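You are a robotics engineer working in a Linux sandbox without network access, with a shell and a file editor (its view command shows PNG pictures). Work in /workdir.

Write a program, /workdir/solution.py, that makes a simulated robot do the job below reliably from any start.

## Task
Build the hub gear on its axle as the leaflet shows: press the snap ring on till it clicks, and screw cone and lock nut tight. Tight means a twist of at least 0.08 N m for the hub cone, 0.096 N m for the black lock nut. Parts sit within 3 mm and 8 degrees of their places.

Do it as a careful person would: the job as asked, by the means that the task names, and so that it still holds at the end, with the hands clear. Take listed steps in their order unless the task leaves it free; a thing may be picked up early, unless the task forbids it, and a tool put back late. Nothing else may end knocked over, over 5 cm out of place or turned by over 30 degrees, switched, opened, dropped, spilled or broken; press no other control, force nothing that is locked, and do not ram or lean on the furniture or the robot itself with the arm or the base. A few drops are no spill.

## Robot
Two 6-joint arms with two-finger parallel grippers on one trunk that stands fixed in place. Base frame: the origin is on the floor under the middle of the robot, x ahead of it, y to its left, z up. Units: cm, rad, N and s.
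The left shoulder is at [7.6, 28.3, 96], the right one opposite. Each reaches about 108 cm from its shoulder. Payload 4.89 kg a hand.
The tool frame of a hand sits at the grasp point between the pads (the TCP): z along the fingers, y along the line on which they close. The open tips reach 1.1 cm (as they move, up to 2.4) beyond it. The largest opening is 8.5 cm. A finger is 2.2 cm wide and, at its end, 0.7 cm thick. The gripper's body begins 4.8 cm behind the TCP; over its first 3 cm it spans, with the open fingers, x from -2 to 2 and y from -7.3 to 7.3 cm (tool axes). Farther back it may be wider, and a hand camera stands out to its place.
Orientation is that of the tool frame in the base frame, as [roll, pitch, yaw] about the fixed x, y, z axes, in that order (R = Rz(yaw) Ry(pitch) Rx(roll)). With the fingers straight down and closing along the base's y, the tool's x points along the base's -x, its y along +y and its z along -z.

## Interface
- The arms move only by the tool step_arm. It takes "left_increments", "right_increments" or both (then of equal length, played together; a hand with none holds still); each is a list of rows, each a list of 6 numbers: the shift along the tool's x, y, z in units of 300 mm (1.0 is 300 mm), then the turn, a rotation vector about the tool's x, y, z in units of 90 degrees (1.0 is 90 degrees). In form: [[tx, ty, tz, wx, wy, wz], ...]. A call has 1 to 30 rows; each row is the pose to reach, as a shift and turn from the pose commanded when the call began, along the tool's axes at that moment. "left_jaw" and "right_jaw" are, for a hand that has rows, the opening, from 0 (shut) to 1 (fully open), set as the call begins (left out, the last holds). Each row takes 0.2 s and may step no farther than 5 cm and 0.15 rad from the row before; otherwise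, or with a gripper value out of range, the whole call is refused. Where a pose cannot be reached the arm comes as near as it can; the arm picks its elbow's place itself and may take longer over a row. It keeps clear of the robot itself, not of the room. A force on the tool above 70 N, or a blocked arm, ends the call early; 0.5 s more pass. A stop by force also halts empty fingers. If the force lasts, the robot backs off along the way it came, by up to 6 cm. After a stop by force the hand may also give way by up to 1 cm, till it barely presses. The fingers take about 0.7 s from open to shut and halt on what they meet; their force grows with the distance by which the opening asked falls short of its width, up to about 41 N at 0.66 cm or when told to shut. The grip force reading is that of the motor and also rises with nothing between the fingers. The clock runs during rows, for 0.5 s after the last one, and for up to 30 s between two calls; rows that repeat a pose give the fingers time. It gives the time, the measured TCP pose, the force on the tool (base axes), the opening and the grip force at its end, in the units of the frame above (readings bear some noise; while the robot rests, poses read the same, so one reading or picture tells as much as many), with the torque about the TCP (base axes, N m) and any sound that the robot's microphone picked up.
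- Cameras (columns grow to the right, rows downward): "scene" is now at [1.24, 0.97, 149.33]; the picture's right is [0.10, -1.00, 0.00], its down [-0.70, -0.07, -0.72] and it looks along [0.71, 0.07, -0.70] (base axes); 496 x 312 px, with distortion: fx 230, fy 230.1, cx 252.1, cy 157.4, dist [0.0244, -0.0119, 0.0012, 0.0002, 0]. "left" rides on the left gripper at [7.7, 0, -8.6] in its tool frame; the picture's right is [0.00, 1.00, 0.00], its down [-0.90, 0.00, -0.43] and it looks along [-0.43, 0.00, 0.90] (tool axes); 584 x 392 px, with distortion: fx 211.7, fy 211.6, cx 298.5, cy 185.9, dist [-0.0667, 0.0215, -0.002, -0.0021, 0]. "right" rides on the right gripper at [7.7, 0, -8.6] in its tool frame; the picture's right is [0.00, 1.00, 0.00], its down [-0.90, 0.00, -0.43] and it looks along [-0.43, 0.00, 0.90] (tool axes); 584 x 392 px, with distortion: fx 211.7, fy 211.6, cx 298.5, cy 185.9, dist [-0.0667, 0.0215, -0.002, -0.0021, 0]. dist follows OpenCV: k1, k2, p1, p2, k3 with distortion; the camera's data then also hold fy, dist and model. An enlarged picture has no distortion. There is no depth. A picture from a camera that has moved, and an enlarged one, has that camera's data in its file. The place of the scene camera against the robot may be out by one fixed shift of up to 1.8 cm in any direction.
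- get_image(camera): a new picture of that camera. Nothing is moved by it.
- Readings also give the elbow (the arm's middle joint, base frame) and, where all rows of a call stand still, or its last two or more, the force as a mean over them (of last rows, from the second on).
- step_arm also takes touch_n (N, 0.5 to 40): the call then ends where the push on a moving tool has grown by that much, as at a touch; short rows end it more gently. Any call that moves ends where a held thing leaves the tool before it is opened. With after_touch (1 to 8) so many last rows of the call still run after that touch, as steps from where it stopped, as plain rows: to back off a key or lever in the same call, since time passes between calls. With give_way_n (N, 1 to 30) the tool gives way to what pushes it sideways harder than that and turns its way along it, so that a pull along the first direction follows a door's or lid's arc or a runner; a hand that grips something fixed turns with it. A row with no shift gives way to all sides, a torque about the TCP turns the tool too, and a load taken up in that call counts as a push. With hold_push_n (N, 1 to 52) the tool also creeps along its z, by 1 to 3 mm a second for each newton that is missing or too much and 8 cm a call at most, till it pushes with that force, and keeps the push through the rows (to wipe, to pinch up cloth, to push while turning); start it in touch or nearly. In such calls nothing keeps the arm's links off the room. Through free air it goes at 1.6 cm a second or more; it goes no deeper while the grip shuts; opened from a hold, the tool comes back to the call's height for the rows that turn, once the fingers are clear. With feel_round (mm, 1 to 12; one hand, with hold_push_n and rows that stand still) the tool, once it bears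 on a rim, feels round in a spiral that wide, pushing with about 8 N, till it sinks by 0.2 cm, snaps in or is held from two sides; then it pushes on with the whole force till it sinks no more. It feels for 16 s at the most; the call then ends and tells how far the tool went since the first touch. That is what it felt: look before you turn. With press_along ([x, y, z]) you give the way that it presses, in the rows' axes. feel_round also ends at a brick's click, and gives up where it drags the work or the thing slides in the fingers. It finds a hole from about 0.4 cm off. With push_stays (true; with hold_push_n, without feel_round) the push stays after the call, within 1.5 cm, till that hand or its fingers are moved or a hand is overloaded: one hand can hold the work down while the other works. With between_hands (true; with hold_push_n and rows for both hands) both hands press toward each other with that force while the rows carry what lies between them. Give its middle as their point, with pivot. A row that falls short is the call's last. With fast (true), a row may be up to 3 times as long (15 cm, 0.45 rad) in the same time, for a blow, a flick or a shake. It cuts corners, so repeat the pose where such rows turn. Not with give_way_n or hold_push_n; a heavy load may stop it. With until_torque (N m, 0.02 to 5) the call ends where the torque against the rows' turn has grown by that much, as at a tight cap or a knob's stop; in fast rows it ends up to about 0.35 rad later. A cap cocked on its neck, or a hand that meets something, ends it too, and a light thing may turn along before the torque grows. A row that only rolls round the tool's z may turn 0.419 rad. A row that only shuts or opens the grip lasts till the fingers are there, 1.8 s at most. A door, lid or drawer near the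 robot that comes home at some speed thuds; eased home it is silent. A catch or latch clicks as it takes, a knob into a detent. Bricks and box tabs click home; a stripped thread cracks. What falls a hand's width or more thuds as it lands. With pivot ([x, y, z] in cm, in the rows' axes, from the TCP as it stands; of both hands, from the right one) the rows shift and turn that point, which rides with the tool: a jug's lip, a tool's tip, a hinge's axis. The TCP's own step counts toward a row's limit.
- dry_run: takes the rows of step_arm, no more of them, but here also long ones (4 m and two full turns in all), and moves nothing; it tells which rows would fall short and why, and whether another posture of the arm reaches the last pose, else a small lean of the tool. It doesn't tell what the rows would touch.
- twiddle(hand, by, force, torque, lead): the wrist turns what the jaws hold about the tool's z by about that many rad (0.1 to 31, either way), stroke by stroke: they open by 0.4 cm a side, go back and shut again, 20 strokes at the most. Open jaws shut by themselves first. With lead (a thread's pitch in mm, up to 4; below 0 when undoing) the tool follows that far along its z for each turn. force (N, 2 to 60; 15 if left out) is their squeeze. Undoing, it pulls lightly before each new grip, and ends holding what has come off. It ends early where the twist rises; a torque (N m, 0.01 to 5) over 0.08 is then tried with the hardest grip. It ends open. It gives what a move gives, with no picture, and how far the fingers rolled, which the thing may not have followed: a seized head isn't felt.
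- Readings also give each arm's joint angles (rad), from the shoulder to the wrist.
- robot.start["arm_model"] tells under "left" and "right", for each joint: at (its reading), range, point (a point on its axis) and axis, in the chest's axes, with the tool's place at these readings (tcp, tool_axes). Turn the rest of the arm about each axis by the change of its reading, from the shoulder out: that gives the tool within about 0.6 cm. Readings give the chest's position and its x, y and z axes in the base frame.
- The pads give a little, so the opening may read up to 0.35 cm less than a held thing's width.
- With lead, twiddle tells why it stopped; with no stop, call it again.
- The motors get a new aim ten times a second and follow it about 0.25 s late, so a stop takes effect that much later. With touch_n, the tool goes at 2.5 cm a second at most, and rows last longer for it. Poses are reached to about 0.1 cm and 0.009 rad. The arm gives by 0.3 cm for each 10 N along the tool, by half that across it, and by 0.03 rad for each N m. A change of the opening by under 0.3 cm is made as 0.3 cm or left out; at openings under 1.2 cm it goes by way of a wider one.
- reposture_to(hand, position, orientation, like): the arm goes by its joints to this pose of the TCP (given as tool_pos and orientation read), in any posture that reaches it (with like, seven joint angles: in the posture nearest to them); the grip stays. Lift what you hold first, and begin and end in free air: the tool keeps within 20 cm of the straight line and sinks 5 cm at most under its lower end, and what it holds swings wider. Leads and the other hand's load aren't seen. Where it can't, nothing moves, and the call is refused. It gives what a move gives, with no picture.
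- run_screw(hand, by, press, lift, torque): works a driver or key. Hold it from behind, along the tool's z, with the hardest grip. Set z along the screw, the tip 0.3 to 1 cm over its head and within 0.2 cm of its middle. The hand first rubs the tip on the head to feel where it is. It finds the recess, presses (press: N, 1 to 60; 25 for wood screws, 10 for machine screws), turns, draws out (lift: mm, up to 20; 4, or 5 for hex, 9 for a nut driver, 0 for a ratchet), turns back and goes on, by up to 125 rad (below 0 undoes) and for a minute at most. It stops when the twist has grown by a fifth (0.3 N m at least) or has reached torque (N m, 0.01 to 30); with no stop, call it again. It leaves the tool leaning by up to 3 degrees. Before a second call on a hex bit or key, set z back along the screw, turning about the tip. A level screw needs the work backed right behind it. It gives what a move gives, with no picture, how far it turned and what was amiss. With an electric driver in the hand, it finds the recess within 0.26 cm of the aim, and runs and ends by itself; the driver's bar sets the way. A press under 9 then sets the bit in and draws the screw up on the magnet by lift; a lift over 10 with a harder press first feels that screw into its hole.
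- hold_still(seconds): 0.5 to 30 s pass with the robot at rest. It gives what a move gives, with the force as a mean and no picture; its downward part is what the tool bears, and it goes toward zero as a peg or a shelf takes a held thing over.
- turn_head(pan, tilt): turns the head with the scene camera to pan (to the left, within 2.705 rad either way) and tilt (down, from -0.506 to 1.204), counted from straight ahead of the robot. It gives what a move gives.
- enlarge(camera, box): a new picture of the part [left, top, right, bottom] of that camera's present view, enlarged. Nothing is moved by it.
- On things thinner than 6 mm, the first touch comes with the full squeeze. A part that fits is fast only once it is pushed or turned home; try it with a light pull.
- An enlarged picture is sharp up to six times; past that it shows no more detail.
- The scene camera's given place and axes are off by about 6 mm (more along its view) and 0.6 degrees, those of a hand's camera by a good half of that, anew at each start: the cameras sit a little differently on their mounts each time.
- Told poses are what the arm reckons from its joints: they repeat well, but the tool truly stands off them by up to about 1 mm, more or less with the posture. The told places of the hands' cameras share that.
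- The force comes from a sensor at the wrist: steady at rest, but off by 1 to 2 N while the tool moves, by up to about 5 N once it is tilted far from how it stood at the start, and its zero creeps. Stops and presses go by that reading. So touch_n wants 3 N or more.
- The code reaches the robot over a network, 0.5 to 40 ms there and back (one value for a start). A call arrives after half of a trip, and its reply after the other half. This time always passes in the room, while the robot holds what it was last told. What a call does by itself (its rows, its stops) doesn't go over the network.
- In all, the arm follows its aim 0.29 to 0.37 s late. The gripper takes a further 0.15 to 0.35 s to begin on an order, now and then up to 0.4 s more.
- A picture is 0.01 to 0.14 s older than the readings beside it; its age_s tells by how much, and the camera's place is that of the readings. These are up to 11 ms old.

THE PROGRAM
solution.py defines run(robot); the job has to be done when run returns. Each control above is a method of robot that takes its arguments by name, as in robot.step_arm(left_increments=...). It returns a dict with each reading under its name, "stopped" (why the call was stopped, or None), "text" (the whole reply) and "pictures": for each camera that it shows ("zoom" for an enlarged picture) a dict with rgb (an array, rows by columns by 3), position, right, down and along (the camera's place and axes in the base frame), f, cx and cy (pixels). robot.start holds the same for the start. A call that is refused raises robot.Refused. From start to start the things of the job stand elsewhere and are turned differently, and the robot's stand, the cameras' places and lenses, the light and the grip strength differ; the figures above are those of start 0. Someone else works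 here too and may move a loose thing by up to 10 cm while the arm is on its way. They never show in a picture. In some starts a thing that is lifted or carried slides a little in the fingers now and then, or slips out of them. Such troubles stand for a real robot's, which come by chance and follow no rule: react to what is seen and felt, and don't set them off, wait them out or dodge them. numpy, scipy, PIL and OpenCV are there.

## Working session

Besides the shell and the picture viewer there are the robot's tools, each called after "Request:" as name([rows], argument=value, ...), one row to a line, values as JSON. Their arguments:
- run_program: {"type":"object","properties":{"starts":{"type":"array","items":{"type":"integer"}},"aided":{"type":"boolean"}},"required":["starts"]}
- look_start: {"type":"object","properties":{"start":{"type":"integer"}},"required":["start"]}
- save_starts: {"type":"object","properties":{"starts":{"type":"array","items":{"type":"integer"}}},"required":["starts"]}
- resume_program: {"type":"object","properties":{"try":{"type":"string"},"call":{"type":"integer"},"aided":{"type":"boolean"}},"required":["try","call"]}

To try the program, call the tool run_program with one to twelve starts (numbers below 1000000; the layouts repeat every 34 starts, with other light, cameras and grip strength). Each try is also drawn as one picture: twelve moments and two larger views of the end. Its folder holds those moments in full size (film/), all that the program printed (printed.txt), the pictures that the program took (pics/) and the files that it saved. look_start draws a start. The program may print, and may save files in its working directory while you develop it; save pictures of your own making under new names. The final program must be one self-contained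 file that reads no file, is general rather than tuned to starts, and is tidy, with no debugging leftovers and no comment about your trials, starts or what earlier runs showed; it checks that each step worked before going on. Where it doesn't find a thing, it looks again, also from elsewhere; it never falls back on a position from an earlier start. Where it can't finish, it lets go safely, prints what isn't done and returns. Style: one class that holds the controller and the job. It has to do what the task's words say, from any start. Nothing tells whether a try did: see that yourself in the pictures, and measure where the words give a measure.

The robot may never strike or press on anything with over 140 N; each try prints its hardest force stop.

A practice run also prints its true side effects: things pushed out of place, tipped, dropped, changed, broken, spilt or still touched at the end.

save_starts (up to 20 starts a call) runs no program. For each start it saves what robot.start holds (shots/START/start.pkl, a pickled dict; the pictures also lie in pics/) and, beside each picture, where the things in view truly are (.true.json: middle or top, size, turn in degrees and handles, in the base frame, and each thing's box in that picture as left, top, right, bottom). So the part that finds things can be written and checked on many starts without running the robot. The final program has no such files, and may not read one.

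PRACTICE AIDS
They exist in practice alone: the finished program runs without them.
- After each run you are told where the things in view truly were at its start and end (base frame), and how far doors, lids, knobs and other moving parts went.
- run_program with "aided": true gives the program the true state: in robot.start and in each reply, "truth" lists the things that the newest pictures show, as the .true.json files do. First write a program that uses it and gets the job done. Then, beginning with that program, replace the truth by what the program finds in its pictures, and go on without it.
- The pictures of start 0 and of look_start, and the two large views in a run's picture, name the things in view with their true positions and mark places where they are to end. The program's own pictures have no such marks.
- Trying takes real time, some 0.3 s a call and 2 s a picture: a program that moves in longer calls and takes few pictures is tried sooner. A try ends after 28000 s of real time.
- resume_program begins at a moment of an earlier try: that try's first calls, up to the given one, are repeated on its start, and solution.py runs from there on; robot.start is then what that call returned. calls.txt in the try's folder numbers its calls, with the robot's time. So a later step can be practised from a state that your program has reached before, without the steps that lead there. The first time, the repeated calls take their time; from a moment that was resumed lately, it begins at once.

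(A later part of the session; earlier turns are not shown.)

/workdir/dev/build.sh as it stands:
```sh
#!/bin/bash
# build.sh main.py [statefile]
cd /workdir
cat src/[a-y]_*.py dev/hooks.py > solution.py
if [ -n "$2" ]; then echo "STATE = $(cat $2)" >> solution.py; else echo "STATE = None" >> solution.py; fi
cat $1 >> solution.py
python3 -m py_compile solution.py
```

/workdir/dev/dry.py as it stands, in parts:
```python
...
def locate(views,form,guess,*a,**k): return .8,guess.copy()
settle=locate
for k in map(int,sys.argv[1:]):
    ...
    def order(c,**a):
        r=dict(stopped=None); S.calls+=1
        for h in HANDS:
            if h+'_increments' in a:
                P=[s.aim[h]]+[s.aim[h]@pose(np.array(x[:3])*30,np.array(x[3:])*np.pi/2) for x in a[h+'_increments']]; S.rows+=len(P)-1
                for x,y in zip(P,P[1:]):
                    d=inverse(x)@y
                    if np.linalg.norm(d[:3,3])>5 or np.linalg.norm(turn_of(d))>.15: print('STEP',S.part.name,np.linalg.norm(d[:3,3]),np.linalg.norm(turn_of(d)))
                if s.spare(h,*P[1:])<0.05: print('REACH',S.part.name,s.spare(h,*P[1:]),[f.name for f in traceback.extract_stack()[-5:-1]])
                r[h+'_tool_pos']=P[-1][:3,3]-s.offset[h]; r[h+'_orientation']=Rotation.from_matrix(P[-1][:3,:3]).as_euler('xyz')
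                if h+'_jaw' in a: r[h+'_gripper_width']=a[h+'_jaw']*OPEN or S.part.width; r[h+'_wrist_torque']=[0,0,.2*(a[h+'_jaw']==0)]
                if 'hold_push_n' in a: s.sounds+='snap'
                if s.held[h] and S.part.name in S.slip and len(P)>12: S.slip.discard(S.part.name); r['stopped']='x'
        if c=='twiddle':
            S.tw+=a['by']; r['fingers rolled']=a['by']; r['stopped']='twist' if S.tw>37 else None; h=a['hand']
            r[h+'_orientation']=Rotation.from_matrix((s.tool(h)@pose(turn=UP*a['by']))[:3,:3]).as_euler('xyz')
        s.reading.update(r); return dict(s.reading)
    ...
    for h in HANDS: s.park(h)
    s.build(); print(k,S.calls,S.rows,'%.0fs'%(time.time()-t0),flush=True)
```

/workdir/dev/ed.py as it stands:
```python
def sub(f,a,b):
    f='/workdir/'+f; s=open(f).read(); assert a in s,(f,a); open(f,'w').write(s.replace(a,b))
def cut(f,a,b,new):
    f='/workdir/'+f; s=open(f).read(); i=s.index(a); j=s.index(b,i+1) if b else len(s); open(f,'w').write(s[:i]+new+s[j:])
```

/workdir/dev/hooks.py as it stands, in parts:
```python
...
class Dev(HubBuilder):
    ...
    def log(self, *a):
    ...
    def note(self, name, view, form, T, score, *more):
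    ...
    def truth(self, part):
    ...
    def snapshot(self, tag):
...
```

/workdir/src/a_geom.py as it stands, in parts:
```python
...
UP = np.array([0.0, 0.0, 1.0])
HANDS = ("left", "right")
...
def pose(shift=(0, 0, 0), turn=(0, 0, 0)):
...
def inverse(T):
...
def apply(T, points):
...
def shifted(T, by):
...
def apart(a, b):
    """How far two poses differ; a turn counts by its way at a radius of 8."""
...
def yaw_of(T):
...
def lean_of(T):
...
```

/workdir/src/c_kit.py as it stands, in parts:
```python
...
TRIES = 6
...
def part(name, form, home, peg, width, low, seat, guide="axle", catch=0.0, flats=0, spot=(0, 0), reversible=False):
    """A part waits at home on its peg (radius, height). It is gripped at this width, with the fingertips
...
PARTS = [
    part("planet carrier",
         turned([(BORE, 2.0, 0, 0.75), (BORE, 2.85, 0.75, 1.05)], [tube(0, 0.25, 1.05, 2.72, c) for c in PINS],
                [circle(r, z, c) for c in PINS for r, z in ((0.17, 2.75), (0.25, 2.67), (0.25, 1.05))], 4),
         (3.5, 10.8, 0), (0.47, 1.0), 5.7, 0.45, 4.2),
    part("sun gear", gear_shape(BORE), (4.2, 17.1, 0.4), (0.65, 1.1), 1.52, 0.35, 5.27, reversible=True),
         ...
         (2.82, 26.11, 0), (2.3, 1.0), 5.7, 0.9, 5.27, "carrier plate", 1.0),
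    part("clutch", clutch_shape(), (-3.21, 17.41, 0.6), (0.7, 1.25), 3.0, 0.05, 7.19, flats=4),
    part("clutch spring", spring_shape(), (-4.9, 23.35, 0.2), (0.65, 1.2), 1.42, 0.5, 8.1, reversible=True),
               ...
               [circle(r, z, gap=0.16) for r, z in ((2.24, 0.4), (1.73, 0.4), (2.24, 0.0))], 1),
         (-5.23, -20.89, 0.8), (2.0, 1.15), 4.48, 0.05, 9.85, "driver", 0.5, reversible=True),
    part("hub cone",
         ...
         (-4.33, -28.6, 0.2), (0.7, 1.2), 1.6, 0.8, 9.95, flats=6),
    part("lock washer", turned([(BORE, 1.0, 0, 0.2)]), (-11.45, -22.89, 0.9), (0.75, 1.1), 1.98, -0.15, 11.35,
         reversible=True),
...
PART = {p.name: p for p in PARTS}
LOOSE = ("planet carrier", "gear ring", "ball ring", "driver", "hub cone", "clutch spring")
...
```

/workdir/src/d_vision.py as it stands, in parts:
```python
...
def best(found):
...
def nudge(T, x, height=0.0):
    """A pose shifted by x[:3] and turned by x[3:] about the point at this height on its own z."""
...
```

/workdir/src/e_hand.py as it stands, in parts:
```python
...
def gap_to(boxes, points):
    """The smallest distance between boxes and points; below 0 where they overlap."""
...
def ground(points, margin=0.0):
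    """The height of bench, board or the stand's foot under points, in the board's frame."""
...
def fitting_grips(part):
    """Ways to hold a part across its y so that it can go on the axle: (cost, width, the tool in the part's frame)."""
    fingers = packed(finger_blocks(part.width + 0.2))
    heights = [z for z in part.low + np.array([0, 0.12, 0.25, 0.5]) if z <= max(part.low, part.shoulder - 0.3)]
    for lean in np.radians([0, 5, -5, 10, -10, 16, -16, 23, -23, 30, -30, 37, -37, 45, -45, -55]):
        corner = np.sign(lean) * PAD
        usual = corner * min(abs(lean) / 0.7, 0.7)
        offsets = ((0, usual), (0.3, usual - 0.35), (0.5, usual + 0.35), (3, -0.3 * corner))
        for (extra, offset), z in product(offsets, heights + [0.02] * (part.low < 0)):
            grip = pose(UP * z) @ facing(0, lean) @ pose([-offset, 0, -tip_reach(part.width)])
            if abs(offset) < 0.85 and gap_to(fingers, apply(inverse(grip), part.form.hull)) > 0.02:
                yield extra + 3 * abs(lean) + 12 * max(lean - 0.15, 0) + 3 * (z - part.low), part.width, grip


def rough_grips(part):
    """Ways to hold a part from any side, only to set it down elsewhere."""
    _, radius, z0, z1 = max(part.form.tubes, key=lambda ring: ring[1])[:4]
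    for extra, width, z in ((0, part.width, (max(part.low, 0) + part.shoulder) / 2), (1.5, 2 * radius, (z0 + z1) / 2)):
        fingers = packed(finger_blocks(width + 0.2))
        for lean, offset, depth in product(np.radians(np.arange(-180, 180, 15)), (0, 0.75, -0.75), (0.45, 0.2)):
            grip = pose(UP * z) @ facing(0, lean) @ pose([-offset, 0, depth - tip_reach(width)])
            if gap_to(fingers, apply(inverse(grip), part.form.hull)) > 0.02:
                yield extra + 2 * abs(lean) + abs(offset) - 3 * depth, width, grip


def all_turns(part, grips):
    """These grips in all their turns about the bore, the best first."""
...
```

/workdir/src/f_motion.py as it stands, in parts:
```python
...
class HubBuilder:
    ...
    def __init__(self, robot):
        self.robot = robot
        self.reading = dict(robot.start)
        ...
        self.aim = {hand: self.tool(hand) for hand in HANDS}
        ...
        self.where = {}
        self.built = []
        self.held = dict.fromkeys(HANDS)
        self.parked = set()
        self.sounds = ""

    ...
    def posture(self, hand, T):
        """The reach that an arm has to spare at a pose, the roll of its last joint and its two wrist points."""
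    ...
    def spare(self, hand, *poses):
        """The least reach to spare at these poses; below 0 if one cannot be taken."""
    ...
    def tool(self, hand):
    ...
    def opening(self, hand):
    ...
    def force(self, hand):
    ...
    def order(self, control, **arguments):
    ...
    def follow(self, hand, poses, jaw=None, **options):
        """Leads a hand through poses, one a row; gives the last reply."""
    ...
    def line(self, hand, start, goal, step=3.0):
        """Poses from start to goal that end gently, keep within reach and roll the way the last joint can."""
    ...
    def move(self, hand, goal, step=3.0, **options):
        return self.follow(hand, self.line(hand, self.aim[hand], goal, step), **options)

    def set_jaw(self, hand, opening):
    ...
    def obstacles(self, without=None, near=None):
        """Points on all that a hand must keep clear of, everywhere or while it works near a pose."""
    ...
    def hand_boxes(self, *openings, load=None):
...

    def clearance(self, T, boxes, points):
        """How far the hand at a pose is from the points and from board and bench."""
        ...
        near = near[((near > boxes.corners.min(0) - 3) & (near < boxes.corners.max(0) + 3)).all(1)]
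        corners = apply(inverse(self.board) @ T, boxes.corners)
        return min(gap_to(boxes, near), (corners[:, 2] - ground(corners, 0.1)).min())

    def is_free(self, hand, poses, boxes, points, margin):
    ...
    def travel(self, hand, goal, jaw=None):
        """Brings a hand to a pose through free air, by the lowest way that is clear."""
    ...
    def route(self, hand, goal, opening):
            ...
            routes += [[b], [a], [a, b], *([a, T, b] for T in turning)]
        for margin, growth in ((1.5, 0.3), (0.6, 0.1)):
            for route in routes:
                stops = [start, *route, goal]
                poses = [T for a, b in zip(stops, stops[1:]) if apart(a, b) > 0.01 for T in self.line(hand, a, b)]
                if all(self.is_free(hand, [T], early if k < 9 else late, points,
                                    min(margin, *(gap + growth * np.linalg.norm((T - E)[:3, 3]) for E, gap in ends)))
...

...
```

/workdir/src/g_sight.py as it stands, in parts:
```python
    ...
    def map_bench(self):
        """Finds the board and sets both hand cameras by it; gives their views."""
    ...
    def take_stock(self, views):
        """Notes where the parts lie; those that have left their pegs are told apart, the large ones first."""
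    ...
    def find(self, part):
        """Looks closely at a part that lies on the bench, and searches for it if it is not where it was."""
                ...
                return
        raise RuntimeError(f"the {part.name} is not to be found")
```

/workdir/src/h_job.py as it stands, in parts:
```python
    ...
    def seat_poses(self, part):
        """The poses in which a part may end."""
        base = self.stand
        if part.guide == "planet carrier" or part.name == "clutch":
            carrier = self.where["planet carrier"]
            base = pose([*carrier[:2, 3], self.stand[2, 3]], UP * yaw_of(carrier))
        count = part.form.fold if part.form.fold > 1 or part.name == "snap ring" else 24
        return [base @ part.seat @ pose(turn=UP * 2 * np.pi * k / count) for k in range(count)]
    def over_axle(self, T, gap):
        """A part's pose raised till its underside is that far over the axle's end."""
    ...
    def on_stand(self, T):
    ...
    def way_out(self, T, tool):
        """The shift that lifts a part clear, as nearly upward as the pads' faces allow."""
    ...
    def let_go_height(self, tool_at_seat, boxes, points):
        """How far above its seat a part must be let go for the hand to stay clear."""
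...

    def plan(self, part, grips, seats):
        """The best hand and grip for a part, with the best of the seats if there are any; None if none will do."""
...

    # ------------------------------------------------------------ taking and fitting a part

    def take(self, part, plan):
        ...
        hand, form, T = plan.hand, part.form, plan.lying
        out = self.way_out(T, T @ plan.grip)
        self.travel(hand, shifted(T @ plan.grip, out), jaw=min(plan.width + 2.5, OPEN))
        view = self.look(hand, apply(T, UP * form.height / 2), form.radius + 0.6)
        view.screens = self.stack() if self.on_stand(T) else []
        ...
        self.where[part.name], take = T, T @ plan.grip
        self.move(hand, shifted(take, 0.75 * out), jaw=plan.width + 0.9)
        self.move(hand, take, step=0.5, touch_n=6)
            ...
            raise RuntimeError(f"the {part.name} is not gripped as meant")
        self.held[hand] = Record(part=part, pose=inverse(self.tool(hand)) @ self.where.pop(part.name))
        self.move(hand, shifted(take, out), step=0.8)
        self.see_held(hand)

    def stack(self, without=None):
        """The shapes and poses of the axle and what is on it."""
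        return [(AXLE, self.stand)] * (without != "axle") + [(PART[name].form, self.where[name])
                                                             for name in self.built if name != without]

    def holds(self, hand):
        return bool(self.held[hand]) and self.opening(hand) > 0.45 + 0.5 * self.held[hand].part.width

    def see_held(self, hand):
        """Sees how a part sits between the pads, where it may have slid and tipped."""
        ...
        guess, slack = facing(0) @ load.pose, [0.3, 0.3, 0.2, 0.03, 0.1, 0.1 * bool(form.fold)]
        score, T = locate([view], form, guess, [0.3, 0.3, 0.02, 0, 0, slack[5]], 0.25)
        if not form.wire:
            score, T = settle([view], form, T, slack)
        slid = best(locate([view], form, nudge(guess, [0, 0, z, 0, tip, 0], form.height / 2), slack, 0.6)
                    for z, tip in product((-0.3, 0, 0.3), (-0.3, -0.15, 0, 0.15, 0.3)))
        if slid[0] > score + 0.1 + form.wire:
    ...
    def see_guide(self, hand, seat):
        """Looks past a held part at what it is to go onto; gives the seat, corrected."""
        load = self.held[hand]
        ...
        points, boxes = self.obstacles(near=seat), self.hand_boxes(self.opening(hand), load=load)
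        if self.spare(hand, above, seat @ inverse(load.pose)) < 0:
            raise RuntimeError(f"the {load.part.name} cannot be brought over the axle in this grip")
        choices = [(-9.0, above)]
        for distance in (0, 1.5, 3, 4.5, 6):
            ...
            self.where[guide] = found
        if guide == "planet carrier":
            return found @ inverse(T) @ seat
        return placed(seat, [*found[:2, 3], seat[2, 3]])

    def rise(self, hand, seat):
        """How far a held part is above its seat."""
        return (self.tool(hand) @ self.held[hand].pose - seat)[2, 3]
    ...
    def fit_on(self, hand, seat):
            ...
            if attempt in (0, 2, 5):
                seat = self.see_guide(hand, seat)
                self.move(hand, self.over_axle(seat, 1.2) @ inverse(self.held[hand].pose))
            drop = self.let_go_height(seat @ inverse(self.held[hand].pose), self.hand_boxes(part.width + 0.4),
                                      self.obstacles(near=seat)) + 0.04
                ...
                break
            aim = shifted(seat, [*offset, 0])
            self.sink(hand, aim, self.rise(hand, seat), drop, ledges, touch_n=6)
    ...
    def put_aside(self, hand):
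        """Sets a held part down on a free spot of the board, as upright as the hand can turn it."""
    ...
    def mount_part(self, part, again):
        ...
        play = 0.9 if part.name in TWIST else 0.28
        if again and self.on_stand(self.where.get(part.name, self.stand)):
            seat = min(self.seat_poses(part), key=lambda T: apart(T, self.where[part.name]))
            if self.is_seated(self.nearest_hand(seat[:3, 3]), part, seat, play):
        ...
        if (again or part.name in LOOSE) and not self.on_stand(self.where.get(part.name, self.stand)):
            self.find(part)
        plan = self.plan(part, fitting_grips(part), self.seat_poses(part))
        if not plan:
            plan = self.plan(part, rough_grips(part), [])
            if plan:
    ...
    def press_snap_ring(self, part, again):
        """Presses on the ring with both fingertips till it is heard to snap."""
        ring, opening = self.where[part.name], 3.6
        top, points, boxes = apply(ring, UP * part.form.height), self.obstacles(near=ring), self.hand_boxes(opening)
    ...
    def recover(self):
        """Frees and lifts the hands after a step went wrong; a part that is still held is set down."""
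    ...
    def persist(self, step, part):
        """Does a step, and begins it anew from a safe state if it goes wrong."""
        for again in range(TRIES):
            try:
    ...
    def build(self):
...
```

```bash
cd /workdir
cat > dev/t.py <<'E'
exec(open('/workdir/dev/ed.py').read())
K='src/c_kit.py'
sub(K,'(0.7, 1.25), 3.0, 0.05, 7.19','(0.7, 1.25), 3.0, -0.05, 7.19')
sub(K,'4.48, 0.05, 9.85','4.48, -0.1, 9.85')
sub(K,'1.98, -0.15, 11.35','1.98, -0.32, 11.35')
sub('src/e_hand.py','part.shoulder - 0.3)]','part.shoulder - 0.36)]')
H='src/h_job.py'
cut(H,'        base = self.stand\n','        count = part.form.fold','''        guide = self.stand if part.guide == "axle" else self.where[part.guide]
        with_carrier = part.guide == "planet carrier" or part.name == "clutch"
        yaw = yaw_of(self.where["planet carrier"] if with_carrier else self.stand)
        base = pose([*guide[:2, 3], self.stand[2, 3]], UP * yaw)
''')
cut(H,'    def plan(self','    # ------------------------------------------------------------ taking','''    def best_seat(self, hand, part, grip, seats, drop_at, limit=np.inf):
        """Of (cost, seat) pairs the one that suits a grip best, if it costs less than the limit; else the seat is None."""
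        chosen = None
        for cost, seat in seats:
            put = seat @ grip
            least = self.spare(hand, put, self.over_axle(seat, 1.6) @ grip)
            cost += 0.15 * abs(self.posture(hand, put).roll) + 0.3 * max(3.0 - least, 0) + max(1.8 - least, 0)
            if least > 0.1 and cost < limit:
                drop = drop_at(tuple(put.round(3).flat))
                cost += drop * (0.5 if part.guide == "axle" else 1.5)
                if drop < 2.6 and cost < limit:
                    limit, chosen = cost, seat
        return limit, chosen

    def drops(self, part):
        """Gives let_go_height for a part as a function of the hand's pose, written as a flat tuple."""
        boxes, points = self.hand_boxes(part.width + 0.4), self.obstacles(part.name, self.stand)
        return cache(lambda put: self.let_go_height(np.reshape(put, (4, 4)), boxes, points))

    def plan(self, part, grips, seats):
        """The best hand and grip for a part, with the best of the seats if there are any; None if none will do."""
        lying = self.where[part.name]
        poses = [lying, lying @ pose(UP * part.form.height, [0, np.pi, 0])]
        poses = [T for T in poses if T[2, 2] > -0.7] if part.reversible else [lying]
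        grips, points, drop_at = all_turns(part, grips), self.obstacles(part.name, lying), self.drops(part)
        boxes = {width: self.hand_boxes(width + 0.9, width + 0.3) for width in {way[1] for way in grips}}
        chosen, lowest = None, np.inf
        for (cost, width, grip), T, hand in product(grips, poses, HANDS):
            take, seat = T @ grip, None
            cost += 0.3 * (hand in self.parked) + 3 * (1 + take[2, 2])
            if cost >= lowest or take[2, 2] > -0.3 or abs(take[2, 1]) > 0.6:
                continue
            approach = [shifted(take, share * self.way_out(T, take)) for share in (0, 0.15, 0.4, 1)]
            cost += 0.15 * abs(self.posture(hand, take).roll) + sum(max(3 - 0.4 * apart(take, M), 0) for M in self.missed)
            if cost >= lowest or self.spare(hand, take, approach[-1]) < 0.25:
                continue
            gap = self.clearance(take, boxes[width], points)
            cost += 5 * max(0.25 - gap, 0)
            if gap < -0.03 or cost >= lowest or not self.is_free(hand, approach, boxes[width], points, min(gap, 0.1) - 0.02):
                continue
            if seats:
                cost, seat = self.best_seat(hand, part, grip, [(cost, S) for S in seats], drop_at, lowest)
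            if cost < lowest:
                chosen, lowest = Record(hand=hand, lying=T, width=width, grip=grip, seat=seat), cost
                chosen.info = 'cost %.1f gap %.2f' % (cost, gap) + (' drop %.1f spare %.1f' % (drop_at(tuple((seat @ grip).round(3).flat)), self.spare(hand, seat @ grip, self.over_axle(seat, 1.6) @ grip)) if seats else '') #dev
        if chosen: self.log('PLAN', part.name, chosen.hand, 'lean %.0f' % (180 - np.degrees(lean_of(chosen.grip))), chosen.info)
        return chosen

    def seat_in_reach(self, hand, wish):
        """The seat for a part as it now sits in the fingers: the one wished for, unless another suits far better."""
        load = self.held[hand]
        seats = [(min(apart(wish, T), 1.5), T) for T in self.seat_poses(load.part)]
        seat = self.best_seat(hand, load.part, inverse(load.pose), seats, self.drops(load.part))[1]
        if seat is None:
            raise RuntimeError(f"the {load.part.name} cannot be brought onto the axle in this grip")
        return seat

''')
cut(H,'        self.move(hand, shifted(take, 0.75 * out)','        self.held[hand] = Record(part','''        self.missed.append(take)
        flat = self.height_of(take, self.hand_boxes(plan.width)) < 0.12
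        self.move(hand, shifted(take, 0.75 * out), jaw=plan.width + 0.9)
        self.move(hand, take, step=0.5, touch_n=6)
        self.log("down", (inverse(take) @ self.tool(hand))[:3, 3], self.force(hand), flat)
        if np.linalg.norm((self.tool(hand) - take)[:3, 3]) > 0.3:
            raise RuntimeError(f"something is in the way of the {part.name}")
        if flat:
            self.rest_tips(hand, take)
        self.set_jaw(hand, plan.width - 0.45)
        self.log("pinch", self.opening(hand), self.reading[f"{hand}_grip_force"], self.force(hand))
        if self.squeezes(hand) and not flat:
            self.set_jaw(hand, 0)
        self.log("grip", self.opening(hand), self.reading[f"{hand}_grip_force"], self.force(hand))
        if not self.squeezes(hand) or abs(self.opening(hand) - plan.width) > 0.3:
            raise RuntimeError(f"the {part.name} is not gripped as meant")
''')
sub(H,'''        self.move(hand, shifted(take, out), step=0.8)
        self.see_held(hand)
''','''        self.move(hand, shifted(take, out), step=0.8)
        self.see_held(hand)
        self.missed.pop()

    def rest_tips(self, hand, take):
        """Rests the fingertips lightly on the board; any higher, their rounded ends would ride over a thin part."""
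        down = shifted(take, -UP * (self.height_of(take, self.hand_boxes(self.opening(hand) - 0.9)) + 0.13))
        self.move(hand, down, step=0.05)
''')
sub(H,'''    def holds(self, hand):
        return bool(self.held[hand]) and self.opening(hand) > 0.45 + 0.5 * self.held[hand].part.width
''','''    def squeezes(self, hand):
        return self.reading[f"{hand}_grip_force"] > 6

    def holds(self, hand):
        load = self.held[hand]
        return bool(load) and self.squeezes(hand) and self.opening(hand) > 0.45 + 0.5 * load.part.width
''')
sub(H,'''        score, T = locate([view], form, guess, [0.3, 0.3, 0.02, 0, 0, slack[5]], 0.25)
''','''        spins = [guess @ pose(turn=UP * turn) for turn in ((0, -0.13, 0.13) if form.fold > 1 else (0,))]
        score, T = best(locate([view], form, start, [0.3, 0.3, 0.02, 0, 0, slack[5]], 0.25) for start in spins)
''')
sub(H,'''nudge(guess, [0, 0, z, 0, tip, 0], form.height / 2), slack, 0.6)
                    for z, tip in product((-0.3, 0, 0.3), (-0.3, -0.15, 0, 0.15, 0.3)))''','''nudge(start, [0, 0, z, 0, tip, 0], form.height / 2), slack, 0.6)
                    for start, z, tip in product(spins if score < 0.45 else [T], (-0.3, 0, 0.3), np.arange(-2, 3) * 0.15))''')
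sub(H,'"""Looks past a held part at what it is to go onto; gives the seat, corrected."""','"""Looks past a held part at what it is to go onto, and notes where that stands."""')
cut(H,'        if self.spare(hand, above, seat @ inverse(load.pose)) < 0:','        choices = [(-9.0','')
cut(H,'        if guide == "planet carrier":\n            return','\n    def rise','')
sub(H,'''                seat = self.see_guide(hand, seat)
''','''                seat = self.seat_in_reach(hand, seat)
                self.see_guide(hand, seat)
                seat = self.seat_in_reach(hand, seat)
''')
cut(H,'            drop = self.let_go_height(seat @','            aim = shifted(seat','''                drop = self.drops(part)(tuple((seat @ inverse(self.held[hand].pose)).round(3).flat)) + 0.04
''')
sub(H,'ring, opening = self.where[part.name], 3.6','ring, opening = self.where[part.name], 3.5')
sub(H,'''            self.find(part)
        plan =''','''            self.find(part)
        if len(self.missed) > 1:
            self.find_neighbours(part)
        plan =''')
sub(H,'''        for again in range(TRIES):''','''        self.missed = []
        for again in range(TRIES):''')
M='src/f_motion.py'
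sub(M,'        self.built = []\n','        self.built = []\n        self.missed = []\n')
sub(M,'''        return self.follow(hand, self.line(hand, self.aim[hand], goal, step), **options)
''','''        reply = self.follow(hand, self.line(hand, self.aim[hand], goal, step), **options)
        if "held thing" in (reply["stopped"] or "") and not self.held[hand]:
            self.follow(hand, self.line(hand, self.aim[hand], goal, step), **options)
''')
sub(M,'''    def clearance(self, T, boxes, points):''','''    def height_of(self, T, boxes):
        """How far the hand at a pose is above board and bench."""
        corners = apply(inverse(self.board) @ T, boxes.corners)
        return (corners[:, 2] - ground(corners, 0.05)).min()

    def clearance(self, T, boxes, points):''')
sub(M,'''        corners = apply(inverse(self.board) @ T, boxes.corners)
        return min(gap_to(boxes, near), (corners[:, 2] - ground(corners, 0.1)).min())''','''        return min(gap_to(boxes, near), self.height_of(T, boxes))''')
G='src/g_sight.py'
sub(G,'''        raise RuntimeError(f"the {part.name} is not to be found")
''','''        raise RuntimeError(f"the {part.name} is not to be found")

    def find_neighbours(self, part):
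        """Looks anew at the loose parts near this one, in case one has been moved into the way."""
        for name in set(LOOSE) & set(self.where) - {part.name, *self.built}:
            if np.linalg.norm((self.where[name] - self.where[part.name])[:3, 3]) < 15:
                self.find(PART[name])
''')
sub(H,'''        if again and self.on_stand(self.where.get(part.name, self.stand)):
            seat = min(self.seat_poses(part), key=lambda T: apart(T, self.where[part.name]))''','''        last = self.where.get(part.name, self.stand @ part.seat)
        if again and self.on_stand(last):
            seat = min(self.seat_poses(part), key=lambda T: apart(T, last))''')
E
python3 dev/t.py; sed -i "s/r\[h+'_gripper_width'\]=a\[h+'_jaw'\]\*OPEN or S.part.width;/r[h+'_gripper_width']=max(a[h+'_jaw']*OPEN,S.part.width if abs(a[h+'_jaw']*OPEN-3.5)>.01 else 0); r[h+'_grip_force']=30*(a[h+'_jaw']*OPEN<S.part.width);/; s/^settle=locate/settle=locate; kept_in_range=lambda v,f,T,g:T/" dev/dry.py; (python3 dev/dry.py 14 6 & SLIP="carrier plate,lock washer,ball cage,snap ring" python3 dev/dry.py 10 5; wait)
```

```text
carrier plate: the left hand did not get where it was sent
ASIDE [-10.5     0.231] 0.0 180.0
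ball cage: the right hand did not get where it was sent
ASIDE [-9.03   0.231] 0.9999999999999002 165.0
snap ring: the left hand did not get where it was sent
ASIDE [-9.03  -5.615] 0.0 175.0
lock washer: the left hand did not get where it was sent
ASIDE [-9.03  -5.615] 0.0 180.0
The hub is built.
10 426 4235 49s
REACH hub cone -0.14807106710127016 ['screw', 'run_down', 'move', 'follow']
REACH hub cone -0.14807106710125595 ['persist', 'screw', 'move', 'follow']
The hub is built.
14 355 3659 62s
carrier plate: the left hand did not get where it was sent
ASIDE [-9.03  -4.154] 0.0 180.0
gear ring: there is no free way for the left hand
gear ring: there is no free way for the left hand
gear ring: there is no free way for the left hand
gear ring: there is no free way for the left hand
gear ring: there is no free way for the left hand
gear ring: there is no free way for the left hand
Stopped: the gear ring could not be fitted. Not done: gear ring, clutch, clutch spring, spring collar, ball ring, ball cage, driver, hub sprocket, snap ring, hub cone, lock washer, lock nut.
5 146 1350 30s
ASIDE [-10.5     4.615] 45.00000000000003 135.0
clutch spring: the clutch spring could not be taken to the axle as it lay
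ASIDE [-10.5     4.615] 45.00000000000003 135.0
clutch spring: the clutch spring could not be taken to the axle as it lay
ASIDE [-10.5     4.615] 45.00000000000003 135.0
clutch spring: the clutch spring could not be taken to the axle as it lay
ASIDE [-10.5     4.615] 45.00000000000003 135.0
clutch spring: the clutch spring could not be taken to the axle as it lay
ASIDE [-10.5     4.615] 45.00000000000003 135.0
clutch spring: the clutch spring could not be taken to the axle as it lay
ASIDE [-10.5     4.615] 45.00000000000003 135.0
clutch spring: the clutch spring could not be taken to the axle as it lay
Stopped: the clutch spring could not be fitted. Not done: clutch spring, spring collar, ball ring, ball cage, driver, hub sprocket, snap ring, hub cone, lock washer, lock nut.
6 231 2245 29s
```

```bash
cd /workdir; cat > dev/t.py <<'E'
exec(open('/workdir/dev/ed.py').read())
H='src/h_job.py'
sub(H,'''        self.missed.append(take)
        flat''','''        flat''')
sub(H,'''        out = self.way_out(T, T @ plan.grip)
''','''        out = self.way_out(T, T @ plan.grip)
        self.missed.append(T @ plan.grip)
''')
sub('src/e_hand.py','yield extra + 2 * abs(lean) + abs(offset)','yield extra + 2 * abs(lean + 0.4) + abs(offset)')
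E
python3 dev/t.py; cat > dev/t.py <<'E'
src=open('/workdir/dev/dry.py').read().replace("    s.build();","""    rt=s.route
    def route(hand,goal,opening):
        try: return rt(hand,goal,opening)
        except RuntimeError:
            B=inverse(s.board); print([f.name for f in traceback.extract_stack()[-5:-1]],opening,s.opening(hand)); print(B@s.aim[hand]); print(B@goal); P=s.obstacles()
            for T in (s.aim[hand],goal): print(s.clearance(T,s.hand_boxes(opening,load=s.held[hand]),P),np.linalg.norm(P[:,None]-s.posture(hand,T).wrists,axis=2).min(),s.posture(hand,T).roll)
            sys.exit()
    s.route=route
    s.build();""")
exec(src)
E
SLIP="carrier plate" python3 dev/t.py 5
```

```text
carrier plate: the left hand did not get where it was sent
ASIDE [-9.03  -4.154] 0.0 180.0
['persist', 'mount_part', 'take', 'travel'] 8.2 8.5
[[ 0.064 -0.998 -0.013  4.35 ]
 [-0.978 -0.065  0.198 27.983]
 [-0.199  0.    -0.98   7.17 ]
 [ 0.     0.     0.     1.   ]]
[[-0.205 -0.943 -0.263 11.289]
 [-0.969  0.233 -0.08  25.924]
 [ 0.136  0.239 -0.961  5.715]
 [ 0.     0.     0.     1.   ]]
2.9492061208474976 18.47921644582525 -1.5772056647542072
0.6576591512621777 8.884662604727849 -1.2355743199144373
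```

```bash
cd /workdir; cat > dev/t.py <<'E'
exec(open('/workdir/dev/ed.py').read())
M='src/f_motion.py'
sub(M,'''        for margin, growth in ((1.5, 0.3), (0.6, 0.1)):
            for route in routes:
                stops = [start, *route, goal]
                poses = [T for a, b in zip(stops, stops[1:]) if apart(a, b) > 0.01 for T in self.line(hand, a, b)]
''','''        for margin, growth, wait in ((1.5, 0.3, 0), (0.6, 0.1, 9), (0.25, 0, 9)):
            for route in routes:
                stops, poses = [start, *route, goal], [start] * wait
                poses += [T for a, b in zip(stops, stops[1:]) if apart(a, b) > 0.01 for T in self.line(hand, a, b)]
''')
E
python3 dev/t.py; cat > dev/drop.py <<'E'

class Dropper(Dev):
    todo = set()
    def follow(self, hand, poses, jaw=None, **o):
        load = self.held[hand]
        if load and load.part.name in self.todo and len(poses) > 12 and not o:
            self.todo.discard(load.part.name)
            k = 1 + int(self.rng.random() ** 2 * 0.75 * len(poses))
            super().follow(hand, poses[:k])
            self.log('DROP', load.part.name, apply(inverse(self.board), (self.tool(hand) @ load.pose)[:3, 3]))
            super().follow(hand, [poses[k - 1]] * int(self.rng.integers(2, 6)) + poses[k:k + 3], jaw=self.opening(hand) + 0.6)
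            super().follow(hand, [self.aim[hand]], jaw=0)
            self.order('get_image', camera=hand); self.log('   fell', self.truth(load.part))
            return dict(stopped='the held thing left the tool')
        return super().follow(hand, poses, jaw, **o)

def run(robot):
    s = Dropper(robot); s.rng = np.random.default_rng(int(robot.start['left_tool_pos'][0] * 100) + SEED)
    s.todo = {p.name for p in PARTS if s.rng.random() < (0.12 if 'planet g' in p.name else 0.36)}
    try:
        views = s.map_bench()
        for v in views: s.note('tile', v, None, None, 0)
        s.take_stock(views); s.take_stock = lambda v: None; s.map_bench = lambda: None
        s.build(); s.log('END', len(s.built))
        for part in PARTS[len(s.built) + 1:]:
            if part.name in s.todo:
                def pick(part, again):
                    if again or part.name in LOOSE: s.find(part)
                    seats = [s.stand @ pose(UP * 11.5, UP * k * np.pi / 6) for k in range(12)]
                    plan = s.plan(part, fitting_grips(part), seats); good = plan
                    plan = plan or s.plan(part, rough_grips(part), [])
                    if not plan: raise RuntimeError('no grip')
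                    s.take(part, plan)
                    if not again and good: s.travel(plan.hand, s.over_axle(plan.seat, 1.6) @ plan.grip)
                    s.put_aside(plan.hand)
                    if not good: raise RuntimeError('rough')
                s.snapshot(part.name)
                try: s.persist(pick, part); s.log('PICKED', part.name)
                except RuntimeError as e: s.log('FAILED', e); s.recover()
    except Exception:
        s.log(traceback.format_exc()); print("CRASH")
SEED = 1
_print = print
def print(*a, **k):
    if k or str(a[0]).startswith(('The hub', 'CRASH')): _print(*a, **k)
    elif str(a[0]).startswith('Stopped'): _print(a[0].split('. Not')[0])
E
(SLIP="carrier plate" python3 dev/dry.py 5 3 4 | tail -12 & python3 dev/dry.py 7 9 13; wait); dev/build.sh dev/drop.py
```

```text
The hub is built.
7 361 3439 43s
The hub is built.
9 352 3355 39s
The hub is built.
13 352 3164 37s
ASIDE [-9.03  -4.154] 0.0 180.0
The hub is built.
5 366 3363 48s
carrier plate: the left hand did not get where it was sent
ASIDE [-10.5    -2.692] 0.0 180.0
REACH ball cage -1.0 ['fit_on', 'see_guide', 'travel', 'follow']
The hub is built.
3 374 3601 37s
carrier plate: the left hand did not get where it was sent
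ASIDE [-7.56   4.615] 0.0 180.0
The hub is built.
4 357 3163 36s
```

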